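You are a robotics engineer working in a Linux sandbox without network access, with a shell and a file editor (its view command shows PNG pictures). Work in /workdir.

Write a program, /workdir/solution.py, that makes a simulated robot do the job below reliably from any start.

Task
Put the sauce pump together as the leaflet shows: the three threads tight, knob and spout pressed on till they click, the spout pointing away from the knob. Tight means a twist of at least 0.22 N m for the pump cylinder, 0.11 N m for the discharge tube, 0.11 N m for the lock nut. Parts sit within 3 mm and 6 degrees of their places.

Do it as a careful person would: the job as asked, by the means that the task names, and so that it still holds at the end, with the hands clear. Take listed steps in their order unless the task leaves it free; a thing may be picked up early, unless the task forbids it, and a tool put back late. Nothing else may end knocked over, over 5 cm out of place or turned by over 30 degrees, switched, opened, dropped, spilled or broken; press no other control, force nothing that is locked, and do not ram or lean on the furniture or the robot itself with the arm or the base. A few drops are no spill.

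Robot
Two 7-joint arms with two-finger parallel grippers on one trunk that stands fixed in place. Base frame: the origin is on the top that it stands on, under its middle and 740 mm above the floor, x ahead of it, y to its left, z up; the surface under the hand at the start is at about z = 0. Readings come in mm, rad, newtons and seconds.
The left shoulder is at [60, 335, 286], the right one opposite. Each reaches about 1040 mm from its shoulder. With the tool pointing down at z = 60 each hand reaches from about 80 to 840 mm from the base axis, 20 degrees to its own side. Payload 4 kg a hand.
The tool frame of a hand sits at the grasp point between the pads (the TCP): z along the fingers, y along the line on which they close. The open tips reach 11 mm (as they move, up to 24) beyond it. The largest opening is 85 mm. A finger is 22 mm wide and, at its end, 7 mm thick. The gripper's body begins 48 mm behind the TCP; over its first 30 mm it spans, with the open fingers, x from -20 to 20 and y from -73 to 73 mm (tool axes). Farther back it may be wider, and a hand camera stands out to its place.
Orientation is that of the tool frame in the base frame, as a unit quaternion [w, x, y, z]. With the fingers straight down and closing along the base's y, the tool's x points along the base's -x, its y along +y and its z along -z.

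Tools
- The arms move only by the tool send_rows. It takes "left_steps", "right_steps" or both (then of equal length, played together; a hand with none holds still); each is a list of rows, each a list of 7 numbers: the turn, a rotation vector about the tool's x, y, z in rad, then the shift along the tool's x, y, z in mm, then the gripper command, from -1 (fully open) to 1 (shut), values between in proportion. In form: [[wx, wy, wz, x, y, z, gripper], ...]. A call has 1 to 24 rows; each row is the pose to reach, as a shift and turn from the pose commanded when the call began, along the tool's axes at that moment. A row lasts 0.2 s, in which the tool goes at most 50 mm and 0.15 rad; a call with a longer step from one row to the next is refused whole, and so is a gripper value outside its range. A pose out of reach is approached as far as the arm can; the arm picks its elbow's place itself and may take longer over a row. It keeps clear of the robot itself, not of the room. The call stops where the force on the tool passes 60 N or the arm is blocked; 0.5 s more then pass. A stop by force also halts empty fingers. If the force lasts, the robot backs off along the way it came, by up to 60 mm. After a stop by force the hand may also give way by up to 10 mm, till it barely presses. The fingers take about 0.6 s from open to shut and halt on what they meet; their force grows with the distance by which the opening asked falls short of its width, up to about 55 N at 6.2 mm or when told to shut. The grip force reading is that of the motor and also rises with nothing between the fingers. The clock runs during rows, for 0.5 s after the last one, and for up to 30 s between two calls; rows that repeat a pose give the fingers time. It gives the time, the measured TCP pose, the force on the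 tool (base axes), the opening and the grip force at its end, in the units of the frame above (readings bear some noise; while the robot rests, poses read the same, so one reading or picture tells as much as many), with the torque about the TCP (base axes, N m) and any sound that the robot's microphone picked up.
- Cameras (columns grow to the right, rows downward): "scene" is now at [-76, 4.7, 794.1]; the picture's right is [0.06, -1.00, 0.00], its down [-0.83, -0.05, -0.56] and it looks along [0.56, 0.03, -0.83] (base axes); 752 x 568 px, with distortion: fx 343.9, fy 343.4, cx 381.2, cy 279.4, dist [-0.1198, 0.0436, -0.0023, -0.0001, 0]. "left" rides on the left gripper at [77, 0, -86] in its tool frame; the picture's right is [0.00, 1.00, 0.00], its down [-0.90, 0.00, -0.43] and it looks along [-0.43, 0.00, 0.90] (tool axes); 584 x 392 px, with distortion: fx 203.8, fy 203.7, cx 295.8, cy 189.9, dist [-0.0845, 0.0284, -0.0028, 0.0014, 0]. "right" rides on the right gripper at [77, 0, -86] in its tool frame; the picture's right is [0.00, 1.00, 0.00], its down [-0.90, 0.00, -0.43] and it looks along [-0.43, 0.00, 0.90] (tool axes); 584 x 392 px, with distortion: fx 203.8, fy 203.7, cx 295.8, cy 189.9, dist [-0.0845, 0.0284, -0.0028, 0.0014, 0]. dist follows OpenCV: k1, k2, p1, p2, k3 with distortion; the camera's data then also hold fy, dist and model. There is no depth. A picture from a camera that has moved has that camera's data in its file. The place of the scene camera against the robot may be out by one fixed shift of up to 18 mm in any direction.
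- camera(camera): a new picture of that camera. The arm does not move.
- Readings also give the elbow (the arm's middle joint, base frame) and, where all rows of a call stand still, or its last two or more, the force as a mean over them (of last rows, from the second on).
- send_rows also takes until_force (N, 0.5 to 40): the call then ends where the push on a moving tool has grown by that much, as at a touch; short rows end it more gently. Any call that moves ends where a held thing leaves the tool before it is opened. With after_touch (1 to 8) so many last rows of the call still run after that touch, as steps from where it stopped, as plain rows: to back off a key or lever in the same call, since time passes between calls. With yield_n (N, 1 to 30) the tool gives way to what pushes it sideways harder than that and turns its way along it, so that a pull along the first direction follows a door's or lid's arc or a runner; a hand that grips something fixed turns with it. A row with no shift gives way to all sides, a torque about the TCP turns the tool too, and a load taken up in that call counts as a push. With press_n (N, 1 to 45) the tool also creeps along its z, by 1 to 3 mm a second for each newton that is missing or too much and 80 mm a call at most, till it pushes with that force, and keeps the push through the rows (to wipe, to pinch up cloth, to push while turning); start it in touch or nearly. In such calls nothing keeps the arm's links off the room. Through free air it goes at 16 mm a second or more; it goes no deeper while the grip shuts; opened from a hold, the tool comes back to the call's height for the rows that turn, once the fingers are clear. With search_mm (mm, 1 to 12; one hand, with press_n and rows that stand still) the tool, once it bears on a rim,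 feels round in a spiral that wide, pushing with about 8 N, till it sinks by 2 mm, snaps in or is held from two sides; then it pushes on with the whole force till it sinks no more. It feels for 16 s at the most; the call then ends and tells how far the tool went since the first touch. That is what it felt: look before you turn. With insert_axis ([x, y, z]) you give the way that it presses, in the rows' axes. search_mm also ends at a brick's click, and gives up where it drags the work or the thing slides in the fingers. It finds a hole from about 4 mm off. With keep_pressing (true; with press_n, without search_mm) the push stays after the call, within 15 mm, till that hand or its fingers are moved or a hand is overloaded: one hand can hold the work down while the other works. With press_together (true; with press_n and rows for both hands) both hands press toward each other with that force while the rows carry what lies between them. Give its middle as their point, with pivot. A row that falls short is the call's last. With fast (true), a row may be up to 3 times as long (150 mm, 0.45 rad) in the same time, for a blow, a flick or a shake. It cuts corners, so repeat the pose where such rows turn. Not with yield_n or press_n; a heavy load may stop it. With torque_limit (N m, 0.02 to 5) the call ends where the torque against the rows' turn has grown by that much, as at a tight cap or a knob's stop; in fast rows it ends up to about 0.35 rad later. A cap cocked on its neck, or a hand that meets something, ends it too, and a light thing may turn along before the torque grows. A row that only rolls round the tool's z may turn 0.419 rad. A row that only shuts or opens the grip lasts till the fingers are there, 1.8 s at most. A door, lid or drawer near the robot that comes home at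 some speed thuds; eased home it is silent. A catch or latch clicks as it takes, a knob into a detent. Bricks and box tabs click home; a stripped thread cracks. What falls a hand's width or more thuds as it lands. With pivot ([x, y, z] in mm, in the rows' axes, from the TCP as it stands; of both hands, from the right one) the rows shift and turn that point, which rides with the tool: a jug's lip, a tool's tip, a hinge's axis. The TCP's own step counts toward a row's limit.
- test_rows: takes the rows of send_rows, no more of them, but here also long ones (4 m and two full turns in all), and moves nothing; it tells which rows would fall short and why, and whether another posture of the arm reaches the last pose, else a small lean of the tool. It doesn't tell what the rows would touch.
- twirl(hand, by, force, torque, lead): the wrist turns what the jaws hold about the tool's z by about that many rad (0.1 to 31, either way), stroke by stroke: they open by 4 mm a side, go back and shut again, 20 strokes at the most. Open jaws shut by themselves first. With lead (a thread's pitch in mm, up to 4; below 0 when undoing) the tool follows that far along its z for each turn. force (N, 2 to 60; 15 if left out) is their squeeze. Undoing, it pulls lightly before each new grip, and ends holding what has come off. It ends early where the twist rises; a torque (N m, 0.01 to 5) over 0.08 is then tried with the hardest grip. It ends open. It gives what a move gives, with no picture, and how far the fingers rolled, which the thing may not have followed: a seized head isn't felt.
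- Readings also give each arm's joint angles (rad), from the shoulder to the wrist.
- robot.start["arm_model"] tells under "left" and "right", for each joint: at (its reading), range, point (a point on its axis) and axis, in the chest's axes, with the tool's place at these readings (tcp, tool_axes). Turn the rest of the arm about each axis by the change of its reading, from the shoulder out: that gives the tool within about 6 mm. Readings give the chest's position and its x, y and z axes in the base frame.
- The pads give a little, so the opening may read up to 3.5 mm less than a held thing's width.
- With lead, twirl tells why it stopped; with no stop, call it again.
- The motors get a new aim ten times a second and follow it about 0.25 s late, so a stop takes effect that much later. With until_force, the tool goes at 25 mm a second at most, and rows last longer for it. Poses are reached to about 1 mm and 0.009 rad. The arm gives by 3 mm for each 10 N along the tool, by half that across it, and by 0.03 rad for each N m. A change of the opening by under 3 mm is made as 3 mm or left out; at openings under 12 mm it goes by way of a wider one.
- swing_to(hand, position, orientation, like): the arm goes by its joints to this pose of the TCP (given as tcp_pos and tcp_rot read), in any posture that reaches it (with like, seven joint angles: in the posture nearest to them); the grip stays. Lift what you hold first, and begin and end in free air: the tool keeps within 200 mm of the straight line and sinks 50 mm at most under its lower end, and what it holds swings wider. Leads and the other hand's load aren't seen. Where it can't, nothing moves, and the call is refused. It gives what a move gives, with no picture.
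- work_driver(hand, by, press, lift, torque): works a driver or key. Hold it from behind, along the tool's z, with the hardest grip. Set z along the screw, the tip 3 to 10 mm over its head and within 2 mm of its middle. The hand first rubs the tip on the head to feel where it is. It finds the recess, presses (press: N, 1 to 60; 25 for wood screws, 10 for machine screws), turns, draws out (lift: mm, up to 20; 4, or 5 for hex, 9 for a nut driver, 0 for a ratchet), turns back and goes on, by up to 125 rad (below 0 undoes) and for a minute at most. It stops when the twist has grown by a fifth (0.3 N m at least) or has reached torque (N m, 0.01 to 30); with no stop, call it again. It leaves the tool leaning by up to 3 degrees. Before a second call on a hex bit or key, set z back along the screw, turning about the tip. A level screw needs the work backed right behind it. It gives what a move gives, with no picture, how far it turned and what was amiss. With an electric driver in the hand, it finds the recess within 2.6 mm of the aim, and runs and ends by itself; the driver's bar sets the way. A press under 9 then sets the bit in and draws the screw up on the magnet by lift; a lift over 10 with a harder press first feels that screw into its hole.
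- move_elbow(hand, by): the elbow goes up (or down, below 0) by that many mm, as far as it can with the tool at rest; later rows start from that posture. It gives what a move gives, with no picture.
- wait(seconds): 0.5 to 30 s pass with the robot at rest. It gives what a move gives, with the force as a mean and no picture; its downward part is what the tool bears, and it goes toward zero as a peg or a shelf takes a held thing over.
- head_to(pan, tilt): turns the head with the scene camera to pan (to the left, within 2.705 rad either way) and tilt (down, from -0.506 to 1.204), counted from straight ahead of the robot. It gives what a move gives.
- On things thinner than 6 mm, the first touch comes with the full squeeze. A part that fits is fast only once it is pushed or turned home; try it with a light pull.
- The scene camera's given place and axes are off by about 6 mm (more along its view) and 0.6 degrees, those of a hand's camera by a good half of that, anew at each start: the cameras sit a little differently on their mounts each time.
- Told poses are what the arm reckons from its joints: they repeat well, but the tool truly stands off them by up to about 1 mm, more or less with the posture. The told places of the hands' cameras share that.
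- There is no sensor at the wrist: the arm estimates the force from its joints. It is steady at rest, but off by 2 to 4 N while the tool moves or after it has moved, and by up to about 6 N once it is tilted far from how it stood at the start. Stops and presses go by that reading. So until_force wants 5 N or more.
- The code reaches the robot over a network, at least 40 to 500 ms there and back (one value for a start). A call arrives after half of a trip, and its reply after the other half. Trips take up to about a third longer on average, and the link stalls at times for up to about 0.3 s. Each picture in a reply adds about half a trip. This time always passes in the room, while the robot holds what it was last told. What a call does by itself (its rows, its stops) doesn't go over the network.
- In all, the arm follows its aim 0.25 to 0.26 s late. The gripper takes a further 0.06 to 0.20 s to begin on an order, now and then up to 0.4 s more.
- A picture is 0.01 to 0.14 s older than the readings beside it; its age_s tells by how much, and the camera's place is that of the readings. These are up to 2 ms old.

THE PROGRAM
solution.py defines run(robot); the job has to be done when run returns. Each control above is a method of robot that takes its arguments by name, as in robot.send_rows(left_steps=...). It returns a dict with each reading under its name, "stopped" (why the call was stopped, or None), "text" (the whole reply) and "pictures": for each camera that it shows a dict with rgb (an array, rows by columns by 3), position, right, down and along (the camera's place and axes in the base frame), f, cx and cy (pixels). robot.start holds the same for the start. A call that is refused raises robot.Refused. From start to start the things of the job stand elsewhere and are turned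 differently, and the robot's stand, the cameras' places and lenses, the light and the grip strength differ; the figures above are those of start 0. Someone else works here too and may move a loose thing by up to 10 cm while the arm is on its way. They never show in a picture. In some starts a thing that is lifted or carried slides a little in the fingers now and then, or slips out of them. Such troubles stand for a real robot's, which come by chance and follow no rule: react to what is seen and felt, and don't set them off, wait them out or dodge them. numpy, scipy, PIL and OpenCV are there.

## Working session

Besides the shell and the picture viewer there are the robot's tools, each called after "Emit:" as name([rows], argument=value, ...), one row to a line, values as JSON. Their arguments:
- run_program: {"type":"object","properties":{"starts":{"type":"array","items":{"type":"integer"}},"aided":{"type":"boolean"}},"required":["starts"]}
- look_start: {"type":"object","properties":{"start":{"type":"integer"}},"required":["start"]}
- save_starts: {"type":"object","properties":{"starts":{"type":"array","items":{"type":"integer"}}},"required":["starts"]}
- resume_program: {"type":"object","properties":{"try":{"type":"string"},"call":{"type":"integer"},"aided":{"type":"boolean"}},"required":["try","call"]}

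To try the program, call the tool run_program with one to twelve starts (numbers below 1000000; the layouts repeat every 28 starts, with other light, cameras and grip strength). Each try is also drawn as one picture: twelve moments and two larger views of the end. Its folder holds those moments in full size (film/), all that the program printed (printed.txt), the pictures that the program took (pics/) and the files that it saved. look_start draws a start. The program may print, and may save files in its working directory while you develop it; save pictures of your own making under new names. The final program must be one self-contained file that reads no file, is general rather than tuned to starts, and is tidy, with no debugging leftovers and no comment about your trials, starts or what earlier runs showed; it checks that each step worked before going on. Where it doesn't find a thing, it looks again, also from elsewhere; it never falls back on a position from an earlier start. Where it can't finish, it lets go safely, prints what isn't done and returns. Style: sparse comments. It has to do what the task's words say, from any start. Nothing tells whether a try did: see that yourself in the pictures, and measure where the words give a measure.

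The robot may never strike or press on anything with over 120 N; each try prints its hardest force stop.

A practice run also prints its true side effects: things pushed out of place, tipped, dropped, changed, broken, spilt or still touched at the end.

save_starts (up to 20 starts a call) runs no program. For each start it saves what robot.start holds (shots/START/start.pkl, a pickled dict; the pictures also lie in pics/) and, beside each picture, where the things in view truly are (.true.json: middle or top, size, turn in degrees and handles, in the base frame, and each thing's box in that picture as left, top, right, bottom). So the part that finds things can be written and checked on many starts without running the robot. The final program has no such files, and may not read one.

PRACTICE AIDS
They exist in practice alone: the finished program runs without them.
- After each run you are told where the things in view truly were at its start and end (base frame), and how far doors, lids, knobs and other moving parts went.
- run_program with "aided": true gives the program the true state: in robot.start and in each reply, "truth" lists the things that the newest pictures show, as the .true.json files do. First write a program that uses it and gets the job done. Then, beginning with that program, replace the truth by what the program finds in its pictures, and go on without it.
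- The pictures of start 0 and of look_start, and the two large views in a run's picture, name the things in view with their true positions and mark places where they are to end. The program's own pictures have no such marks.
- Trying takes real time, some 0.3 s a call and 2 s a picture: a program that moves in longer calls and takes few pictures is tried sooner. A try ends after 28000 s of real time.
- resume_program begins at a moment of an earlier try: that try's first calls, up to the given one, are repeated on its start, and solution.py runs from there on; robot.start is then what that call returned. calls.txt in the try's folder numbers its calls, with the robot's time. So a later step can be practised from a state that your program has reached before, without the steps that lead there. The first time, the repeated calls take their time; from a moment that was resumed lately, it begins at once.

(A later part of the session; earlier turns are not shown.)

```bash
cd /workdir && cat src/k_steps.py
```

```text
TURN, STEP = 2 * np.pi, 0.045
PLATE_TOP, CYLINDER_TOP, TUBE_TOP, ROD_TOP = 121.0, 116.0, 161.0, 218.5
NUDGES = 1.1 * np.array([(0, 0, 0), (1, 0, 0), (-1, 0, 0), (0, 1, 0), (0, -1, 0), (2, 0, 0), (-2, 0, 0),
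                         (1, 1, 0), (-1, -1, 0), (1, -1, 0), (-1, 1, 0), (3, 0, 0), (-3, 0, 0)])
RINGS = np.array([radius * heading(TURN * k / count) for radius, count in ((0.0, 1), (1.5, 6), (2.9, 10)) for k in range(count)])

# needed: the least twist. press: the push that keeps the pump still. more: steps turned on once it feels tight.
Thread = namedtuple("Thread", "pitch turns needed press more")
CYLINDER_THREAD, TUBE_THREAD = Thread(2.0, 3, 0.22, 16.0, 2), Thread(2.0, 3, 0.11, 12.0, 10)
NUT_THREAD = Thread(1.5, 6, 0.11, 0.0, 0)  # under a push the fingers would slide down and drag the plate


def rolls(T, angle, step):
    return [T @ roll(a) for a in np.linspace(0, angle, int(abs(angle) / step) + 2)[1:]]


def about_tube(angle):
    return motion(np.r_[0, 0, 0, angle * UP], SMALL_PORT * EX)


def yaw(T):
    return rotvec(T[:3, :3])[2]


def rolled(before, after):
    return (yaw(inverse(before) @ after) + 0.1) % TURN - 0.1


class Assembler(Handler):
    """Mounts the parts. The pump's frame lies under the body's middle, with x toward the small port."""

    def mounted(self):
        return [part for part in self.parts.values() if part.seat is not None]

    def pump(self, *unseen):
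        """The shape of the pump so far. Unseen parts only hide the rest."""
        return sum((Shape(solids=p.solids(p.seat)) if p in unseen else p.shape.moved(p.seat) for p in self.mounted()), Shape())

    def place_pump(self, T):
        for part in self.mounted():
            part.T = T @ part.seat

    def height_held(self, arm):
        return (arm.T @ arm.held)[2, 3] - self.body.T[2, 3]

    def clutter(self):
        return [solid for part in self.loose() if part.T is not None for solid in part.solids()]

    def sight_pump(self, views):
        """Measures where the pump stands. Gives how far that is from where it was thought to be; infinite if it is unclear."""
        shape, before, clutter = self.pump(), self.body.T, self.clutter()

        def best(starts):
            T, _ = max((fit(shape, T, views, freedom((4, 4, 0), (0, 0, 0.05)), clutter, tries=200) for T in starts),
                       key=lambda f: f[1])
            return fit(shape, T, views, freedom((1, 1, 0), (0, 0, 0.01)), clutter)

        def turned(T, turns=(-0.1, -0.25, 0.12)):
            return [T @ motion(np.r_[0, 0, 0, 0, 0, turn], u * EX) for turn in turns for u in (BIG_PORT, SMALL_PORT)]

        def elsewhere():
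            middle = apply(inverse(self.board), before[:3, 3])[:2]
            finds = Search(views, self.board, self.fixtures + clutter, middle - 130, middle + 130).proposals(self.body, 3)
            far, _ = best([before] + [F @ roll(turn) for F in finds for turn in (0, np.pi)])
            return [far] + turned(far)

        T, support = best([before])
        near = (0.4, 0.08) if any(arm.part for arm in self.arms.values()) else (1.0, 0.02)  # a held part hides much
        for doubt, margin, starts in ((*near, lambda: turned(before)), (0.48, 0.08, elsewhere),
                                      (0.33, 0.08, lambda: turned(before, (-0.7, -0.55, -0.4, 0.3, 0.45, 0.6)))):
            rival = best(starts()) if support < doubt else (T, support)
            if rival[1] > max(support + margin, 0.3):
                T, support = rival
        if self.plate.seat is not None:  # it may have swung about the tube
            fits = [fit(self.pump(self.plate), T @ about_tube(turn), views, freedom((1.5, 1.5, 0), (0, 0, 0.02)), clutter)
                    for turn in (0.0, 0.08, 0.16, 0.25)]
            T, support = fits[np.argmax([support - 0.015 * k for k, (_, support) in enumerate(fits)])]
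        self.place_pump(T)
        return gap(before, T)[0] if support > 0.27 else np.inf

    def find_pump(self):
        """Looks at the pump from above, with empty hands."""
        top = max(part.seat[2, 3] + part.height for part in self.mounted())
        for height in (190, 250):
            views = self.views_around(self.body.T[:3, 3], top + height)
            if views and self.sight_pump(views) < 8:
                return

    def hover(self, arm, seat, mouth):
        """Pictures of the held part and the mouth that it is to enter; the last one is taken as the hand will stand."""
        part = arm.part
        aside = -EX * (np.hypot(*part.skin[:, :2].T).max() + 8) if part.round else EY * np.copysign(68, arm.held[1, 0])
        for _ in range(3):
            T = shifted(self.body.T @ seat, UP * (mouth - seat[2, 3]))
            tool = self.tool_for(arm, T)
            views = self.study(arm, shifted(tool, 18 * UP), T[:3, 3], [tool], aside)
            if not views:
                raise Trouble(f"the {arm.name} hand can't get at the pump")
            self.check_grip(arm)
            if self.sight_pump(views) < 8:
                return views
        raise Trouble("the pump's place is uncertain")

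    def sight_mouth(self, views, u, mouth):
        """How far the mouth seems off its place; the rod can lean."""
        near = self.pump().around(np.array([u, 0, mouth]), 30.0)
        T, support = fit(near, self.body.T, views, freedom((1.2, 1.2, 0)), self.clutter())
        return (T[:3, 3] - self.body.T[:3, 3]) * (support > 0.3)

    def probe(self, arm, entry, depth):
        """Lowers the held part gently from just over the entry pose. Gives how far it got below that."""
        stopped = arm.move(arm.aimed_at(shifted(entry, 2.0 * UP)), shift=2.5, until_force=7.0)
        if not stopped:
            arm.settle(shifted(entry, 2.0 * UP), 0.25, 4)
            stopped = arm.move(shifted(arm.aim, -UP * (min(depth, 4.0) + 3.5)), shift=1.2, until_force=5.5)
        if not stopped and depth > 4:
            arm.move(shifted(arm.aim, -UP * (depth - 4)), shift=3.0, until_force=7.0)
        return entry[2, 3] - arm.T[2, 3]

    def feel_in(self, arm, entry, depth, needed, nudges, confirm=None):
        """Tries the entry pose and spots round it till the held part goes in as far as needed. Else it ends over the entry."""
        level = axes_from(UP, np.cross(entry[:3, 1], UP))
        for nudge in nudges:
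            sunk = self.probe(arm, shifted(entry, level @ nudge), depth)
            if sunk > needed and (done := confirm(arm) if confirm else True):
                return done
            if not arm.touched and sunk < 1.0 and depth > 3:
                arm.held, entry, arm.touched = shifted(arm.held, arm.T[2, :3] * sunk), shifted(entry, -sunk * UP), True
            arm.move(shifted(arm.T, UP * max(entry[2, 3] + 3 - arm.T[2, 3], 3.0)), shift=8.0)
            self.check_grip(arm)
            if 3.5 < sunk <= needed:  # it may have moved in the fingers
                break
        return False

    def check_hold(self, arm, views):
        """Measures the held part; asks for a new grip if it has swung round or can't be made out."""
        part, before = arm.part, arm.held
        if arm.pinching and not self.shows_held(arm, views):
            raise Dropped(f"the {part.name} is no longer between the fingers")
        faint = self.measure_held(arm, views) < 0.36 * part.usual and self.doubted.count(part.name) < 2
        if faint or gap(before, arm.held)[1] > 0.15:
            self.doubted.append(part.name)
            raise Trouble(f"the {part.name} does not sit in the fingers as it should")

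    def insert(self, arm, seat, mouth, depth, confirm=None):
        """Lowers the held part till its end is `depth` past the mouth, or till it stops well inside."""
        needed = min(depth - 5.5 if confirm else 0.6 * depth, 14.0)
        for nudges in (NUDGES[:5], NUDGES, 1.6 * NUDGES):
            views = self.hover(arm, seat, mouth)
            self.check_hold(arm, views)
            off = self.sight_mouth(views, seat[0, 3], mouth)
            entry = shifted(self.tool_for(arm, self.body.T @ seat), UP * (mouth - seat[2, 3]) + off)
            arm.move(shifted(entry, 14 * UP), shift=15.0)
            if done := self.feel_in(arm, entry, depth, needed, nudges, confirm):
                return done
            arm.move(shifted(arm.aim, 17 * UP), shift=8.0)
        raise Trouble(f"the {arm.part.name} would not go into its place")

    def turning_room(self, arm, solids):
        """How far the open hand can roll back and forth."""
        angles = np.arange(0, 6.5, 0.1)
        spheres, room = hand_spheres(min(FULLY_OPEN, arm.gripped + 9)), []
        for sign in (-1, 1):
            path = np.array([arm.T @ roll(sign * a) for a in angles])
            q, reached = arm.track(path)
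            blocked = ~reached
            for space, least in ((clearance(carried(spheres, path), solids), 4.0), (clearance(arm.links(q), solids), 25.0),
                                 (100 * arm.kin.margin(q), 25.0)):
                blocked |= space < min(least, space[0] - 0.5)
            room.append(angles[max(np.argmax(np.r_[blocked, True]) - 1, 0)])
        return room

    def holds_fast(self, arm):
        """Tries the held part with a light pull."""
        arm.move(shifted(arm.T, UP))
        rest, height, force = arm.aim, arm.T[2, 3], arm.force[2]
        arm.move(shifted(rest, 4 * UP), shift=1.5)
        pull = (force - arm.force[2] + 2.5 * (height + 4 - arm.T[2, 3])) / 2
        arm.move(shifted(rest, -UP), shift=1.5)
        return pull > 3.0

    def turn(self, arm, angle, press, **options):
        """Turns the held part, pressing the pump onto the board meanwhile. Tells whether the twist stopped it."""
        pressing = {"press_n": press, "keep_pressing": True} if press else {}
        return arm.send(rolls(arm.aim, angle, 0.25), **pressing, **options)

    def ease_off(self, arm):
        arm.move(shifted(arm.aim, UP * max(0.0, arm.force[2]) / 2.8), shift=4.0)

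    def start_thread(self, arm, height, mouth):
        """Gives the part a first turn. Tells by how much, if the thread, which begins at that height, has taken it."""
        if arm.part.plain and height - (arm.T @ arm.held)[2, 3] > 1.0:
            arm.move(shifted(arm.aim, -3 * UP), shift=1.2, until_force=5.5)
            if height - (arm.T @ arm.held)[2, 3] > 3.5:
                arm.move(shifted(arm.T, UP * (mouth - height + 20)), shift=6.0)
                raise Reversed(f"the {arm.part.name} slid over its thread")
        angle = float(np.clip(self.turning_room(arm, self.solids())[1] - 0.1, 0.3, 2.0))
        self.turn(arm, angle, 14.0, torque_limit=0.35)
        self.ease_off(arm)
        return angle * self.holds_fast(arm)

    def grip_anew(self, arm, place, solids):
        """Opens, rolls back and grips again. Gives the angle that the hand can turn from there."""
        arm.grip(arm.gripped + 9)
        arm.aim = arm.T
        upright = pose(place, axes_from(-UP, arm.T[:3, 0]))
        arm.move(shifted(upright, 3 * UP))
        arm.lift_elbow(40.0)
        back, forth = self.turning_room(arm, solids)
        back = min(back, max(0.0, 5.9 - forth), 3.2)
        arm.send(rolls(arm.aim, -back, 0.4))
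        arm.move(arm.aimed_at(upright @ roll(-back)))
        arm.settle(upright @ roll(-back), 0.6, 2)
        arm.grip(0.0)
        if abs(arm.width - arm.gripped) > 3:
            raise Trouble(f"the fingers have lost the {arm.part.name}")
        return back + forth

    def follow(self, arm, T, spread):
        """Measures anew the pose of the pump, which may turn along with the held part."""
        free = spread * freedom((0.5, 0.5, 0), (0, 0, 0.03))
        return fit(self.pump(self.plate), T, [arm.picture()], free, self.clutter(), apply(inverse(T), arm.T[:3, 3]))[0]

    def tighten(self, arm, thread, steps, enough):
        """Turns on by small steps. Tells whether it came tight: the twist, which reads noisily, has surely become
        enough, or the whole pump is seen to turn."""
        twists, turns, tight, T = [], [], False, self.follow(arm, self.body.T, 3.0)
        while len(twists) < steps:
            self.turn(arm, STEP, thread.press)
            twists.append(arm.reading("torque")[2])
            before, T = T, self.follow(arm, T, 1.0)
            turns.append(min(yaw(inverse(T) @ before), 0.8 * STEP))
            if sum(turns[-3:]) > 1.3 * STEP:
                return True
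            if not tight and any(np.mean(twists[-n:]) > enough + 0.04 + 0.22 / np.sqrt(n) for n in range(2, len(twists) + 1)):
                tight, steps = True, len(twists) + thread.more
        return tight

    def screw(self, arm, thread, turned):
        """Turns the held part down its thread, stroke by stroke, till it is tight."""
        others, idle, stops = self.solids(), [0.08], 0
        top = np.r_[(arm.T @ arm.held)[:2, 3], arm.T[2, 3] + 1]
        for _ in range(50):
            room = self.grip_anew(arm, top - UP * thread.pitch * min(turned, thread.turns), others)
            start, left, tight = arm.T, (thread.turns - turned) * TURN, False
            if left > 0.6 and stops < 2:
                stopped = self.turn(arm, min(room - 0.1, left - 0.4, 5.9), thread.press, torque_limit=0.35)
                stops = stops + 1 if stopped or arm.reading("torque")[2] > 0.33 else 0
                idle += [] if stops else [arm.reading("torque")[2]]
            else:
                steps, stops = min(max(int(room / STEP) - 2 - thread.more, 8), 14 if left > 0.6 else 45), 0
                tight = self.tighten(arm, thread, steps, max(thread.needed, 0.2 * (left > 1)) + np.median(idle))
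            turned += rolled(start, arm.T) / TURN
            if thread.press:
                self.ease_off(arm)
            if tight:
                return
            if turned > thread.turns + 1.5:
                break
        raise Trouble(f"the {arm.part.name} did not come tight")

    def clicked(self):
        return any(re.search("click|snap", sound) for sound in self.heard)

    def push(self, arm, lowest, limit):
        """Pushes straight down by small steps till something clicks, or to the height or the force given."""
        start = arm.T[:2, 3]
        while arm.T[2, 3] > lowest and arm.force[2] < limit and not self.clicked():
            if arm.move(shifted(arm.aim, np.r_[0.7 * (start - arm.T[:2, 3]), -2.0]), shift=1.0):
                break
        self.ease_off(arm)

    def press_home(self, part):
        """Presses the knob down with the finger tips, or the spout in a grip on its pipe, which also lines that up."""
        width, spot = (0.0, UP * part.height) if part.round else (11.8, np.array([4.0, 0.0, 33.0]))
        tools = np.array([part.T @ pose(spot + UP * finger_reach(width), rot(UP * turn) @ TOOL_DOWN)
                          for turn in (SPINS if part.round else (0, np.pi))])
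        tools = tools[clearance(carried(hand_spheres(30.0), tools), self.things(part)) > 3]
        costs = np.array([arm.effort(tools, self.solids()) for arm in self.arms.values()])
        if not np.isfinite(costs).any():
            raise Trouble(f"no hand can press the {part.name}")
        hand, k = np.unravel_index(costs.argmin(), costs.shape)
        arm, tool = self.arms[HANDS[hand]], tools[k]
        self.make_way(arm)
        arm.grip(30.0)
        arm.travel(shifted(tool, 50 * UP), self.solids(), [tool])
        ready = shifted(tool, 20 * UP * part.round)
        if not arm.move(arm.aimed_at(ready), shift=8.0, until_force=9.0):
            arm.settle(ready)
            arm.grip(0.0)
            if part.round:
                arm.move(shifted(arm.aim, -22 * UP), shift=2.0, until_force=7.0)
            self.push(arm, tool[2, 3] - (4 if part.round else 12), 53.0)
        arm.grip(30.0)
        arm.move(shifted(arm.T, 50 * UP))
        self.last = arm

    def pick(self, part, u, z):
        """Fetches the part. Gives the arm and the seat on the pump, spun to suit that hand."""
        arm, seat = self.fetch(part, self.body.T @ pose((u, 0, z)))
        return arm, pose((u, 0, z), self.body.T[:3, :3].T @ seat[:3, :3])

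    def take_hold(self, part, turn=0.0):
        """Grips a part that is on the pump, so that it can be turned by that much."""
        off = self.inspect(part)[1]
        part.T = shifted(part.T, UP * max(0.0, off[2, 3] - 1)) @ roll(0.0 if part.round else yaw(off))
        return self.grip_on_pump(part, part.T @ roll(turn))

    def grip_on_pump(self, part, goal):
        plan = self.plan(part, part.grasps(True), [(goal, 0.0)])[1]
        if not plan:
            raise Trouble(f"no hand can take the {part.name}")
        arm, way, part.T, _ = plan
        self.make_way(arm)
        self.close_on(arm, part, way)
        part.seat = None
        return arm

    def swivel(self, part, turn):
        """Turns the plate or the spout about the discharge tube."""
        seat, arm = part.seat, self.take_hold(part, turn)
        try:
            arm.move(self.body.T @ about_tube(turn) @ inverse(self.body.T) @ arm.aim, turn=0.02)
        finally:
            self.release(arm, seat[0, 3], seat[2, 3])

    def release(self, arm, u, z):
        part, self.last = arm.part, arm
        self.let_go(arm)
        part.seat = pose((u, 0, z))
        self.released.add(part.name)
        self.place_pump(self.body.T)

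    def inspect(self, part):
        """Looks at a part on the pump. Tells whether it is there, and gives its pose as seen from its seat."""
        top, arm = apply(part.T, UP * part.height), self.last
        self.make_way(arm)
        over = pose(top + 45 * UP, axes_from(-UP, arm.T[:3, 0]))
        views = self.study(arm, over, top, aside=(15 if part is self.plate else -25) * EX)
        seat = part.seat
        if part is not self.plate:
            part.seat, part.T = None, None
        self.sight_pump(views)
        others, found = self.things(part), []
        free = freedom((0.6, 0.6, 1.5), 0.02) if part.round else freedom((1.2, 1.2, 1.5), (0.02, 0.02, 0.08))
        for rise in (0.0, 4.0, 9.0, -10.0)[:3 + (part.name == "second collar")]:
            for turn in (0.0,) if part.round else (0.0, -0.12, -0.25) if part is self.plate else SPINS:
                T, support = fit(part.shape, shifted(self.body.T @ about_tube(turn) @ seat, rise * UP), views, free, others,
                                 UP * part.height / 2, part.layer, 150)
                found.append((support / part.usual - 0.01 * max(rise, 0) - 0.05 * (turn != 0), T))
        likeness, T = max(found, key=lambda f: f[0])
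        likeness = max((likeness + tint(part, T, views, others)) / 2, 0.0 if isinstance(part, Ball) else likeness)
        part.seat = seat
        self.place_pump(self.body.T)
        off = inverse(part.T) @ T
        return likeness > ALIKE and off[2, 3] > -6, off

    def drop_in(self, part, u, z, mouth, low=None):
        """Lowers a part to its seat, or to `low` where the fingers can go no deeper."""
        if part.seat is None:
            arm, seat = self.pick(part, u, low or z)
            self.insert(arm, seat, mouth, mouth - seat[2, 3] - 1.5 * bool(low))
            self.release(arm, u, z)
        self.check(part)

    def slide_in(self, arm, entry):
        """Touches down beside the hole to learn its height, then tries the entry pose and slides round it in a spiral."""
        for aside in (2.5, -2.5):
            sunk = self.probe(arm, shifted(entry, aside * unit(entry[:3, 1] * (1, 1, 0))), 4.0)
            arm.move(shifted(arm.T, UP * (4 + max(sunk, 0.0))), shift=4.0)
            if sunk < 2.5:
                break
        entry = shifted(entry, -sunk * UP)
        if self.probe(arm, entry, 2.5) > 1.8:
            return True
        touch, height = arm.aim, arm.T[2, 3]
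        for angle in 4.9 * np.sqrt(np.arange(1, 70)):
            arm.move(shifted(touch, 0.125 * angle * heading(angle) - 1.2 * UP), shift=0.8)
            if height - arm.T[2, 3] > 0.8:
                self.check_grip(arm)
                arm.move(shifted(arm.T, -2.5 * UP), shift=1.2, until_force=5.5)
                if height - arm.T[2, 3] > 2.0:
                    return True
                touch, height = shifted(touch, UP * (arm.T[2, 3] - height)), arm.T[2, 3]
        arm.move(shifted(entry, 2 * UP))
        return False

    def seat_bush(self, part, u, z, mouth, low):
        """Takes the bush down the rod and steers it, and the rod with it, into the plate's hole."""
        if part.seat is None:
            arm, seat = self.pick(part, u, low)
            self.insert(arm, seat, ROD_TOP, ROD_TOP - mouth - 9)
        elif self.check(part)[2, 3] < 2.2:
            return
        else:
            part.T = shifted(part.T, UP * (mouth - z))
            arm = self.grip_on_pump(part, shifted(part.T, UP * (low - mouth)))
            arm.move(shifted(arm.T, 9 * UP), shift=4.0)
        plate = self.plate
        seen, _ = fit(plate.shape, plate.T, [arm.picture()], freedom((2, 2, 1), (0, 0, 0.02)), self.things(plate))
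        entered = self.slide_in(arm, self.tool_for(arm, pose(apply(seen, (u, 0, plate.height)), (arm.T @ arm.held)[:3, :3])))
        self.release(arm, u, z)
        if self.check(part)[2, 3] > (3.0 if entered else 2.2):
            raise Trouble(f"the {part.name} would not go down to its seat")

    def screw_on(self, part, u, z, mouth, thread):
        if part.seat is None:
            arm, seat = self.pick(part, u, z + thread.pitch * thread.turns)
            start = seat[2, 3]
            turned = self.insert(arm, seat, mouth, mouth - start + 1, lambda _: self.start_thread(arm, start, mouth)) / TURN
        else:
            arm, turned = self.take_hold(part), 0.0
        try:
            self.screw(arm, thread, turned)
        finally:
            self.release(arm, u, z)
        self.check(part)

    def press_on(self, part, u, z, mouth):
        if part.seat is None:
            arm, seat = self.pick(part, u, z)
            self.heard.clear()
            self.insert(arm, seat, mouth, 6.0 if part.round else 9.0)
            if part.round:
                self.push(arm, self.tool_for(arm, self.body.T @ seat)[2, 3] - 3, 26.0)
            self.release(arm, u, z)
        for presses in range(4):
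            askew = self.straighten(part)
            if self.clicked() or presses == 3:
                break
            self.press_home(part)
        if not self.clicked():
            self.unsure.append(f"no click was heard from the {part.name}")
        if abs(askew) > 0.1:
            self.unsure.append(f"the {part.name} seems to point {np.degrees(abs(askew)):.0f} degrees aside")

    def straighten(self, part):
        """Checks a part on the pump and, if it is the spout and still loose, turns it roughly away from the knob."""
        for _ in range(9):
            askew = yaw(self.check(part)) * (not part.round)
            if abs(askew) < 0.3 or self.clicked():
                return askew
            self.swivel(part, -np.clip(askew, -0.5, 0.5))
        raise Trouble(f"the {part.name} would not point the right way")

    def true_plate(self, low, high, margin):
        """Measures how far the plate's big hole lies beside the rod. Gives the turn that it took to get it into that range."""
        plate, turned = self.plate, 0.0
        for tries_left in (2, 1, 0):
            there, off = self.inspect(plate)
            if not there:
                self.unsure.append("the plate is hard to make out on the pump")
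                break
            plate.seat = plate.seat @ pose(off[:3, 3] * (1, 1, 0)) @ roll(yaw(off))
            self.place_pump(self.body.T)
            aside = apply(plate.seat, BIG_PORT * EX)[1]
            if low < aside < high or not tries_left:
                break
            turn = (aside - np.clip(aside, low + margin, high - margin)) / (SMALL_PORT - BIG_PORT)
            self.swivel(plate, turn)
            turned += turn
        return turned

    def lay_plate(self, part, u, z, mouth):
        """Takes the plate down the rod and over the tube. The lock nut will turn it a little, so it is laid the other way."""
        if part.seat is None:
            arm, seat = self.pick(part, u, z)
            self.insert(arm, about_tube(0.03) @ seat, ROD_TOP, ROD_TOP - mouth - 9)
        else:
            arm = self.take_hold(part)
            arm.move(shifted(arm.T, UP * max(4.0, mouth + 4 - self.height_held(arm))), shift=4.0)
        entered = self.feel_in(arm, shifted(arm.T, UP * (mouth - self.height_held(arm))), mouth - z, 3.5, RINGS)
        self.release(arm, u, z)
        if self.check(part)[2, 3] > 2.2 or not entered:
            raise Trouble(f"the {part.name} would not go down to its seat")
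        self.true_plate(-3.0, -1.2, 0.9)

    def lock_plate(self, part, *how):
        if not self.locked:
            self.screw_on(part, *how)
            self.locked = True
        if self.true_plate(-2.5, 2.5, 1.0) > 0:
            self.unsure.append("the plate had to be turned back after it was locked, which may have eased the discharge tube")

    def steps(self):
        """The leaflet's steps: part, means, place along the pump, height of the seat, and what the means needs."""
        return [("white ball", self.drop_in, BIG_PORT, 26.0, BOSS_TOP, 35.5),
                ("blue ball", self.drop_in, SMALL_PORT, 26.0, BOSS_TOP, 35.5),
                ("seal", self.drop_in, BIG_PORT, 26.0, BOSS_TOP, 33.5),
                ("cylinder", self.screw_on, BIG_PORT, 31.0, BOSS_TOP, CYLINDER_THREAD),
                ("discharge tube", self.screw_on, SMALL_PORT, 26.0, BOSS_TOP, TUBE_THREAD),
                ("plunger", self.drop_in, BIG_PORT, 50.0, CYLINDER_TOP),
                ("bridge plate", self.lay_plate, 0.0, 116.0, TUBE_TOP),
                ("lock nut", self.lock_plate, SMALL_PORT, 121.0, TUBE_TOP, NUT_THREAD),
                ("guide bush", self.seat_bush, BIG_PORT, 116.0, PLATE_TOP, 118.5),
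                ("first collar", self.drop_in, BIG_PORT, 131.0, ROD_TOP, 153.0),
                ("second collar", self.drop_in, BIG_PORT, 141.0, ROD_TOP, 153.0),
                ("spring", self.drop_in, BIG_PORT, 151.0, ROD_TOP, 153.0),
                ("washer", self.drop_in, BIG_PORT, 201.0, ROD_TOP, 204.0),
                ("knob", self.press_on, BIG_PORT, 208.5, ROD_TOP),
                ("spout", self.press_on, SMALL_PORT, 143.0, TUBE_TOP)]

    def check(self, part):
        """Makes sure that a part let go on the pump is there and has not fallen elsewhere. Gives its pose from its seat."""
        there, off = self.inspect(part)
        if not there:
            near, part.seat, part.T = part.centre * (1, 1, 0), None, None
            self.locate(part, near)
            raise Trouble(f"the {part.name} is not on the pump")
        return off

    def look_for_dropped(self, arm, u, z):
        part = arm.part
        near = apply(arm.T @ arm.held, part.middle) * (1, 1, 0)
        if norm(near[:2] - apply(self.body.T, (u, 0, 0))[:2]) < 45:
            self.release(arm, u, z)
            self.heard.clear()
            self.check(part)
        else:
            self.let_go(arm)
            part.T = None
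            self.locate(part, near)

    def recover(self, part, u, z, trouble):
        """Empties the hands and looks again at what the trouble may have changed."""
        for arm in self.arms.values():
            if arm.part and isinstance(trouble, Dropped):
                self.look_for_dropped(arm, u, z)
            elif arm.part:
                self.set_aside(arm)
        if isinstance(trouble, Reversed):
            part.T, part.sided = part.end_over_end(part.T), True
        elif not isinstance(trouble, (Dropped, Missing)):
            self.find_pump()
            if part.seat is None and part.T is not None:
                self.look_again(part)

    def carry_out(self, name, step, u, z, *how):
        part, troubles = self.parts[name], []
        while len(troubles) < 15 and sum(isinstance(trouble, Missing) for trouble in troubles) < 3:
            try:
                if troubles:
                    self.recover(part, u, z, troubles[-1])
                if troubles and isinstance(troubles[-1], Missing) and name in self.handled:  # it may have fallen into place
                    part.seat = pose((u, 0, z))
                    self.place_pump(self.body.T)
                    if name in self.released:
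                        return self.unsure.append(f"the {name} is hard to see on the pump, though it lies nowhere else")
                    self.check(part)
                return step(part, u, z, *how)
            except (Trouble, Dropped, ValueError, self.robot.Refused) as trouble:
                troubles.append(trouble)
                print(f"{name}: {trouble}")
        raise Trouble(f"the {name} could not be mounted")

    def stand_clear(self):
        for arm in self.arms.values():
            for empty in (self.set_aside, self.lower, self.let_go):
                with suppress(Trouble, Dropped, ValueError, self.robot.Refused):
                    if arm.part:
                        empty(arm)
            try:
                arm.travel(PARKING[arm.name], self.solids())
            except (Trouble, self.robot.Refused) as trouble:
                print(trouble)


def run(robot):
    bench = Assembler(robot)
    steps = bench.steps()
    try:
        bench.get_bearings()
        while steps:
            bench.carry_out(*steps[0])
            steps.pop(0)
        print(f"All steps are done, but {'; '.join(bench.unsure)}." if bench.unsure else "The pump is put together.")
    except Exception as trouble:
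        print(f"Stopped: {trouble}. Not done: {', '.join(step[0] for step in steps)}.")
    if bench.fixtures:
        bench.stand_clear()
```

```bash
cd /workdir && cat src/c_collide.py src/d_arm.py src/a_base.py
```

```text
PALM = -48.0


def finger_reach(opening):
    """How far the finger tips stand beyond the TCP."""
    return 24.3 - 0.92 * (57.15 - np.sqrt(57.15**2 - (opening / 2 - 4.9) ** 2))


def lattice(xs, ys, zs, radius):
    return np.array([(x, y, z, radius) for x in xs for y in ys for z in zs], float)


def chain(a, b, radius, spacing=0.8):
    count = int(np.ceil(norm(np.subtract(b, a)) / (spacing * radius))) + 1
    return np.column_stack([np.linspace(a, b, count), np.full(count, radius)])


HAND_BODY = np.vstack([
    lattice((-10, 0, 10), (-24, -12, 0, 12, 24), (-58, -72, -88), 11),
    chain((0, 0, -120), (0, 0, -250), 41, 0.5), lattice((0,), (0,), (-275, -310), 56),
    lattice((-46,), (-9, 9), (-92, -110), 14), lattice((-28, 28), (-14, 14), (-108,), 13),
    lattice((78, 86), (-5, 5), (-97,), 17), chain((45, 0, -116), (68, 0, -104), 14),
    lattice((45, 68), (-34, -12, 12, 34), (-154,), 17)])


def hand_spheres(opening):
    """The hand as spheres (x, y, z, radius) in the tool frame."""
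    tip, y = finger_reach(opening), opening / 2
    knuckle = (62 + 0.04 * opening, -70 - 0.15 * opening)
    finger = np.vstack([
        lattice((-11, 0, 11), (y, y + 7), (tip,), 0),
        lattice((-7.5, 0, 7.5), (y + 3.5,), tip - np.arange(3.5, 36, 6), 3.5),
        lattice((-7, 0, 7), (y + 8,), tip - np.arange(13, 36, 7), 4),
        *[chain((x, y + 8, tip - 44), (x, 13, -78), 8, 1.2) for x in (-12, 0, 12)],
        *[chain((x, y + 21, tip - 43), (x, knuckle[0] - 6, knuckle[1]), 9, 1.2) for x in (-8, 8)],
        *[chain((x, knuckle[0] - 6, knuckle[1]), (x, 34, -88), 9, 1.2) for x in (-6, 6)]])
    return np.vstack([finger, finger * (1, -1, 1, 1), HAND_BODY])


def carried(spheres, poses):
    """Spheres of a rigid body at each of the poses: (poses, spheres, 4)."""
    centres = spheres[:, :3] @ poses[:, :3, :3].transpose(0, 2, 1) + poses[:, None, :3, 3]
    return np.concatenate([centres, np.broadcast_to(spheres[:, 3:], centres.shape[:2] + (1,))], 2)


class Solid:
    """A box (three half sizes) or an upright cylinder (radius and half height) round the origin of T."""

    def __init__(self, T, half, margin=0.0):
        self.T, self.half, self.margin = T, np.array(half, float), margin

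    def distance(self, points):
        p = np.abs((points - self.T[:3, 3]) @ self.T[:3, :3])
        if len(self.half) == 2:
            p = np.stack([np.hypot(p[..., 0], p[..., 1]), p[..., 2]], -1)
        p = p - self.half
        return np.linalg.norm(np.maximum(p, 0), axis=-1) + np.minimum(p.max(axis=-1), 0) - self.margin

    def moved(self, T, margin=0.0):
        return Solid(T @ self.T, self.half, self.margin + margin)

    def hides(self, points, eye, grow):
        """Which of the points it hides from the eye."""
        p, e = (points - self.T[:3, 3]) @ self.T[:3, :3], (eye - self.T[:3, 3]) @ self.T[:3, :3]
        d, half = e - p + 1e-9, self.half + grow
        flat = slice(0, 3) if len(half) == 3 else slice(2, 3)
        h = half if len(half) == 3 else half[1:]
        a, b = (-h - p[:, flat]) / d[:, flat], (h - p[:, flat]) / d[:, flat]
        enter, leave = np.minimum(a, b).max(axis=1), np.maximum(a, b).min(axis=1)
        if len(half) == 2:
            dd = (d[:, :2] ** 2).sum(1)
            nearest = -(p[:, :2] * d[:, :2]).sum(1) / dd
            inside = nearest**2 - ((p[:, :2] ** 2).sum(1) - half[0] ** 2) / dd
            span = np.where(inside > 0, np.sqrt(np.abs(inside)), -1.0)
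            enter, leave = np.maximum(enter, nearest - span), np.minimum(leave, nearest + span)
        return (leave > np.maximum(enter, 0)) & (enter < 1)


def bar(a, b, half_x, half_y):
    a, b = np.array(a, float), np.array(b, float)
    return Solid(pose((a + b) / 2, axes_from(b - a)), (half_x, half_y, norm(b - a) / 2))


def hand_solids(opening):
    """The parts of the hand that stand in a camera's way, in the tool frame."""
    tip, y = finger_reach(opening), opening / 2
    solids = [bar((0, 0, PALM), (0, 0, -100), 15, 38), Solid(pose((0, 0, -200)), (39, 100))]
    for s in (-1, 1):
        solids += [bar((0, s * (y + 3.5), tip), (0, s * (y + 3.5), tip - 38), 11, 3.5),
                   bar((0, s * (y + 9), tip - 9), (0, s * (y + 9), tip - 45), 9, 4),
                   bar((0, s * (y + 9), tip - 38), (0, s * 13, -84), 20, 8),
                   bar((0, s * (y + 4), tip - 43), (0, s * (y + 32), tip - 48), 15, 8),
                   bar((0, s * (y + 23), tip - 43), (0, s * (56 + 0.08 * opening), -85), 15, 10)]
    return solids


def clearance(spheres, solids, enough=40.0):
    """Least distance of each set of spheres from the solids, told up to `enough`."""
    least = np.full(len(spheres), enough)
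    low = (spheres[..., :3] - spheres[..., 3:]).min(axis=1)
    high = (spheres[..., :3] + spheres[..., 3:]).max(axis=1)
    for solid in solids:
        extent = np.abs(solid.T[:3, :3]) @ solid.half[[0, -2, -1]] + solid.margin + enough
        a, b = solid.T[:3, 3] - extent, solid.T[:3, 3] + extent
        near = np.flatnonzero((low < b).all(axis=1) & (high > a).all(axis=1) & (least > -5))
        if len(near):
            s = spheres[near]
            least[near] = np.minimum(least[near], (solid.distance(s[..., :3]) - s[..., 3]).min(axis=1))
    return least
FULLY_OPEN = 85.0


class Trouble(Exception):
    """A step did not go as planned."""


class Missing(Trouble):
    """A part could not be found."""


class Reversed(Trouble):
    """The held part is upside down, which its looks did not tell."""


class Dropped(Exception):
    """The held part left the fingers."""


def steps_along(path, shift=45.0, turn=0.14):
    """Poses along a path, as few as the limits of a row allow. After a long leg the corner is repeated, lest it be cut."""
    steps, count = [], 0
    for a, b in zip(path, path[1:]):
        far, turned = gap(a, b)
        steps += [a] * (count > 1)
        count = int(np.ceil(max(far / shift, turned / turn, 1e-6)))
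        steps += [blend(a, b, (k + 1) / count) for k in range(count)]
    return steps


class Arm:
    def __init__(self, rig, name):
        start = rig.robot.start
        self.rig, self.robot, self.name = rig, rig.robot, name
        self.kin = Kinematics(start["arm_model"][name], pose(start["chest position"], np.array(start["chest axes"]).T))
        self.aim = self.T
        self.opening = FULLY_OPEN
        self.part, self.held, self.gripped, self.touched, self.trail = None, None, FULLY_OPEN, False, []
        self.mount = inverse(self.T) @ told_place(start["pictures"][name])
        self.correction = np.eye(4)

    def reading(self, key):
        return np.array(self.rig.state[f"{self.name}_{key}"], float)

    @property
    def T(self):
        return pose(self.reading("tcp_pos"), Rotation.from_quat(np.roll(self.reading("tcp_rot"), -1)).as_matrix())

    @property
    def q(self):
        return self.reading("joint angles")

    @property
    def width(self):
        return float(self.reading("grip_width"))

    @property
    def force(self):
        return self.reading("wrist_force")

    @property
    def squeeze(self):
        return float(self.reading("gripper_force"))

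    @property
    def pinching(self):
        """Whether it holds the seal across, too lightly to be felt."""
        return isinstance(self.part, Seal) and self.gripped > 20

    def command(self, tool, **arguments):
        reply = self.rig.state = getattr(self.robot, tool)(**arguments)
        self.rig.heard += sounds(reply)
        return reply

    def send(self, goals, **options):
        """Plays the goals as rows; tells why it stopped, if it did."""
        grip = float(np.clip(1 - self.opening / 42.6, -1, 1))
        for first in range(0, len(goals), 24):
            steps = inverse(self.aim) @ np.array(goals[first:first + 24])
            rows = [[*map(float, rotvec(s[:3, :3])), *map(float, s[:3, 3]), grip] for s in steps]
            stopped = self.command("send_rows", **{f"{self.name}_steps": rows}, **options)["stopped"]
            last = self.aim @ steps[-1]
            self.aim = self.T if stopped or "press_n" in options else pose(last[:3, 3], axes_from(last[:3, 2], last[:3, 0]))
            if stopped and self.part and "left the tool" in stopped:
                raise Dropped(f"the {self.part.name} slipped from the fingers")
            if stopped:
                return stopped
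        return None

    def move(self, *goals, shift=45.0, turn=0.14, **options):
        pace = self.part.pace if self.part else 1.0
        return self.send(steps_along([self.aim, *goals], min(shift, 45.0 * pace), min(turn, 0.14 * pace)), **options)

    def grip(self, opening, rows=1):
        self.opening = opening
        return self.send([self.aim] * rows)

    def aimed_at(self, goal):
        """The pose to command so that the tool, lagging as it does now, comes to the goal."""
        return goal @ inverse(self.T) @ self.aim

    def settle(self, goal, within=0.35, tries=3):
        for _ in range(tries):
            far, turned = gap(self.T, goal)
            if far < within and turned < 0.006:
                break
            self.move(self.aimed_at(blend(self.T, goal, 0.85)))

    def links(self, q):
        _, points, _ = self.kin.forward(q)
        shares = np.linspace(0, 1, 6)[:, None]
        centres = np.concatenate([points[:, None, a] + shares * (points[:, None, b] - points[:, None, a])
                                  for a, b in ((2, 3), (3, 5))], 1)
        return np.concatenate([centres, np.full(centres.shape[:2] + (1,), 60.0)], 2)

    def body(self):
        """The hand and what it holds, as spheres."""
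        load = apply(self.held, self.part.skin) if self.part else np.zeros((0, 3))
        return np.vstack([hand_spheres(max(self.opening, self.width)), np.pad(load, ((0, 0), (0, 1)), constant_values=2.0)])

    def effort(self, goals, solids):
        """How awkward each goal is for the arm; infinite where it is out of reach."""
        costs = np.full(len(goals), np.inf)
        for flipped, (q, reached) in enumerate(self.kin.postures(goals) if len(goals) else ()):
            margin = np.maximum(self.kin.margin(q), 0.01)
            bend = np.abs(q[:, 5]) + 1e-3
            fine = reached & (margin > 0.12) & (bend > 0.3) & (clearance(self.links(q), solids) > 15)
            cost = 2.0 * flipped + 0.12 * np.abs(q - self.q).max(axis=1) + 0.25 / margin + 0.25 / bend**2
            costs = np.minimum(costs, np.where(fine, cost, np.inf))
        return costs

    def track(self, path, q=None):
        """The joint angles that the controller will take along the path, and whether each pose is within reach."""
        q, taken = self.q if q is None else q, []
        for goal in path:
            q, reached = self.kin.solve(goal[None], q, 3)
            taken.append((q[0], reached[0]))
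        return map(np.array, zip(*taken))

    def can_follow(self, path, solids, slack):
        """Whether the arm gets along the path, clear of its joints' ends, of a straight wrist and of the solids."""
        q, reached = self.track(path)
        return (reached.all() and self.kin.margin(q).min() > min(slack, self.kin.margin(self.q) - 0.06)
                and np.abs(q[:, 5]).min() > min(0.22, abs(self.q[5]) - 0.05)
                and clearance(self.links(q), solids).min() > min(8.0, clearance(self.links(self.q[None]), solids)[0] - 2))

    def raised(self, T, height):
        """The pose lifted to a height, drawn in where the arm would be too short or the wrist too bent."""
        if height <= T[2, 3]:
            return T
        inward = unit((self.kin.points[1] - T[:3, 3]) * (1, 1, 0))
        poses = np.array([shifted(T, UP * (height - T[2, 3]) + back * inward) for back in range(0, 301, 20)])
        q = self.kin.seeds(poses)
        return poses[np.argmax((q[:, 3] > 0.6) & (np.abs(q[:, 5]) < 1.82))]

    def ways_up(self, T, height):
        """Ways from a pose up to a height: straight, or first back along the tool or aside."""
        yield [T, self.raised(T, height)]
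        for out in [T @ pose((0, 0, -70))] + [shifted(T, 40 * heading(a) + 10 * UP) for a in np.arange(6) * np.pi / 3]:
            yield [T, out, self.raised(out, height)]

    def arrivals(self, way):
        """Postures at the way's end from which the arm can go back along it to a good posture at its start."""
        ends = [self.track(steps_along(way, 30.0, 0.12), q[0]) for q, reached in self.kin.postures(way[0][None]) if reached[0]]
        return [q[-1] for q, reached in ends if reached.all()]

    def routes(self, goal, clear):
        yield [self.T, goal]
        floor = min(self.T[2, 3], goal[2, 3])
        for height in [floor + 40] + [h for h in (130, 190, 250, 320, 400) if h > floor + 60]:
            up, down = (next(filter(clear, self.ways_up(T, height)), None) for T in (self.T, goal))
            if up and down:
                yield up + down[::-1]
                here = self.kin.solve(up[-1][None], self.q)[0][0]
                for there in self.arrivals(down):
                    yield [*up, *self.kin.forward(np.linspace(here, there, 14)[1:-1])[0], *down[::-1]]

    def route(self, goal, solids, onward, margin, slack=0.08):
        body, ends = self.body(), np.array([self.T, goal])
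        room = clearance(carried(body, ends), solids)

        def clear(way):
            path = np.array(steps_along(way, 12.0, 0.07))
            to_end = np.linalg.norm(path[:, None, :3, 3] - ends[:, :3, 3], axis=2)
            return (clearance(carried(body, path), solids) >= np.minimum(margin, (room - 1.5 + 0.1 * to_end).min(axis=1))).all()

        return next((way for way in self.routes(goal, clear)
                     if clear(way) and self.can_follow(steps_along(way + list(onward), 30.0, 0.12), solids, slack)), None)

    def lift_elbow(self, tolerated):
        best, reached = self.kin.solve(self.T[None], self.q, 40, 0.5)
        rise = self.kin.forward(best)[1][0, 3, 2] - self.reading("elbow")[2]
        if reached[0] and rise > tolerated:
            self.command("move_elbow", hand=self.name, by=float(rise))
            self.aim = self.T

    def swing(self, goal, solids, branch):
        """Changes posture high above the work."""
        for height in (380, 450):
            a, b = self.raised(self.T, height), self.raised(goal, height)
            way, postures = self.route(a, solids, (), 10.0), self.arrivals([goal, b])[branch:]
            if way and postures:
                self.move(*way[1:])
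                turn = np.roll(Rotation.from_matrix(b[:3, :3]).as_quat(), 1)
                try:
                    self.command("swing_to", hand=self.name, position=b[:3, 3].tolist(), orientation=turn.tolist(),
                                 like=postures[0].tolist())
                except self.robot.Refused:
                    continue
                self.aim = self.T
                return

    def back_out(self, solids):
        """Returns to a high pose that the arm has passed before."""
        for T in [T for T in reversed(self.trail) if T[2, 3] > self.T[2, 3] + 30][:6]:
            way = self.route(T, solids, (), 6.0)
            if way:
                self.move(*way[1:])
                return

    def travel(self, goal, solids, onward=(), insist=True):
        """Goes to the goal clear of the solids, in a posture from which the onward poses can be reached too."""
        self.lift_elbow(45.0)
        remedies = [lambda: self.lift_elbow(4.0), lambda: self.swing(goal, solids, 0), lambda: self.back_out(solids),
                    lambda: self.swing(goal, solids, 1)]
        for remedy in remedies * insist + [None]:
            way = next(filter(None, (self.route(goal, solids, onward, *room) for room in ((14.0, 0.18), (14.0,), (3.0,)))), None)
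            if way:
                self.aim, self.trail = self.T, (self.trail + way[:-1])[-30:]
                stopped = self.move(*way[1:])
                far, turned = gap(self.T, goal)
                if not stopped and far < 6 and turned < 0.05:
                    return
            if remedy:
                remedy()
        raise Trouble(f"the {self.name} arm found no way to {goal[:3, 3].round()}")

    def camera_pose(self, eye, towards, down):
        """The tool pose that puts the camera at `eye`, looking at a point."""
        along = unit(towards - eye)
        return pose(eye, axes_from(along, np.cross(down, along))) @ inverse(self.mount)

    def picture(self):
        return View(self.robot.camera(camera=self.name)["pictures"][self.name], self)


def told_place(picture):
    return pose(picture["position"], axes_from(picture["along"], picture["right"]))


def sounds(reply):
    return [line for line in reply["text"].splitlines() if re.search(r"sound|heard|click|thud|crack", line)]
"""Assembles the sauce pump in the order of its leaflet. Units: mm, rad, N."""
import copy
import re
from collections import deque, namedtuple
from contextlib import suppress
from functools import cached_property

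import cv2
import numpy as np
from scipy.spatial.transform import Rotation

HANDS = ("left", "right")
UP = np.array([0.0, 0.0, 1.0])
EX = np.array([1.0, 0.0, 0.0])
EY = np.array([0.0, 1.0, 0.0])


def unit(v):
    v = np.asarray(v, float)
    return v / np.maximum(np.linalg.norm(v, axis=-1, keepdims=True), 1e-12)


def norm(v):
    return float(np.linalg.norm(v))


def rot(vector):
    return Rotation.from_rotvec(vector).as_matrix()


def rotvec(matrix):
    return Rotation.from_matrix(matrix).as_rotvec()


def heading(angle):
    return np.array([np.cos(angle), np.sin(angle), 0.0])


def pose(position=(0, 0, 0), axes=None):
    T = np.eye(4)
    T[:3, 3] = position
    if axes is not None:
        T[:3, :3] = axes
    return T


def roll(angle):
    return pose(axes=rot(UP * angle))


def inverse(T):
    return pose(-T[:3, :3].T @ T[:3, 3], T[:3, :3].T)


def apply(T, points):
    return np.asarray(points, float) @ T[:3, :3].T + T[:3, 3]


def shifted(T, by):
    return pose(T[:3, 3] + by, T[:3, :3])


def axes_from(z, x=EX):
    """Right-handed axes with the given z, and x as near the given one as can be."""
    z = unit(z)
    if abs(z @ unit(x)) > 0.999:
        x = np.roll(x, 1)
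    y = unit(np.cross(z, x))
    return np.column_stack([np.cross(y, z), y, z])


def blend(A, B, share):
    turn = rotvec(A[:3, :3].T @ B[:3, :3])
    return pose(A[:3, 3] + share * (B[:3, 3] - A[:3, 3]), A[:3, :3] @ rot(share * turn))


def gap(A, B):
    return norm(A[:3, 3] - B[:3, 3]), norm(rotvec(A[:3, :3].T @ B[:3, :3]))
```

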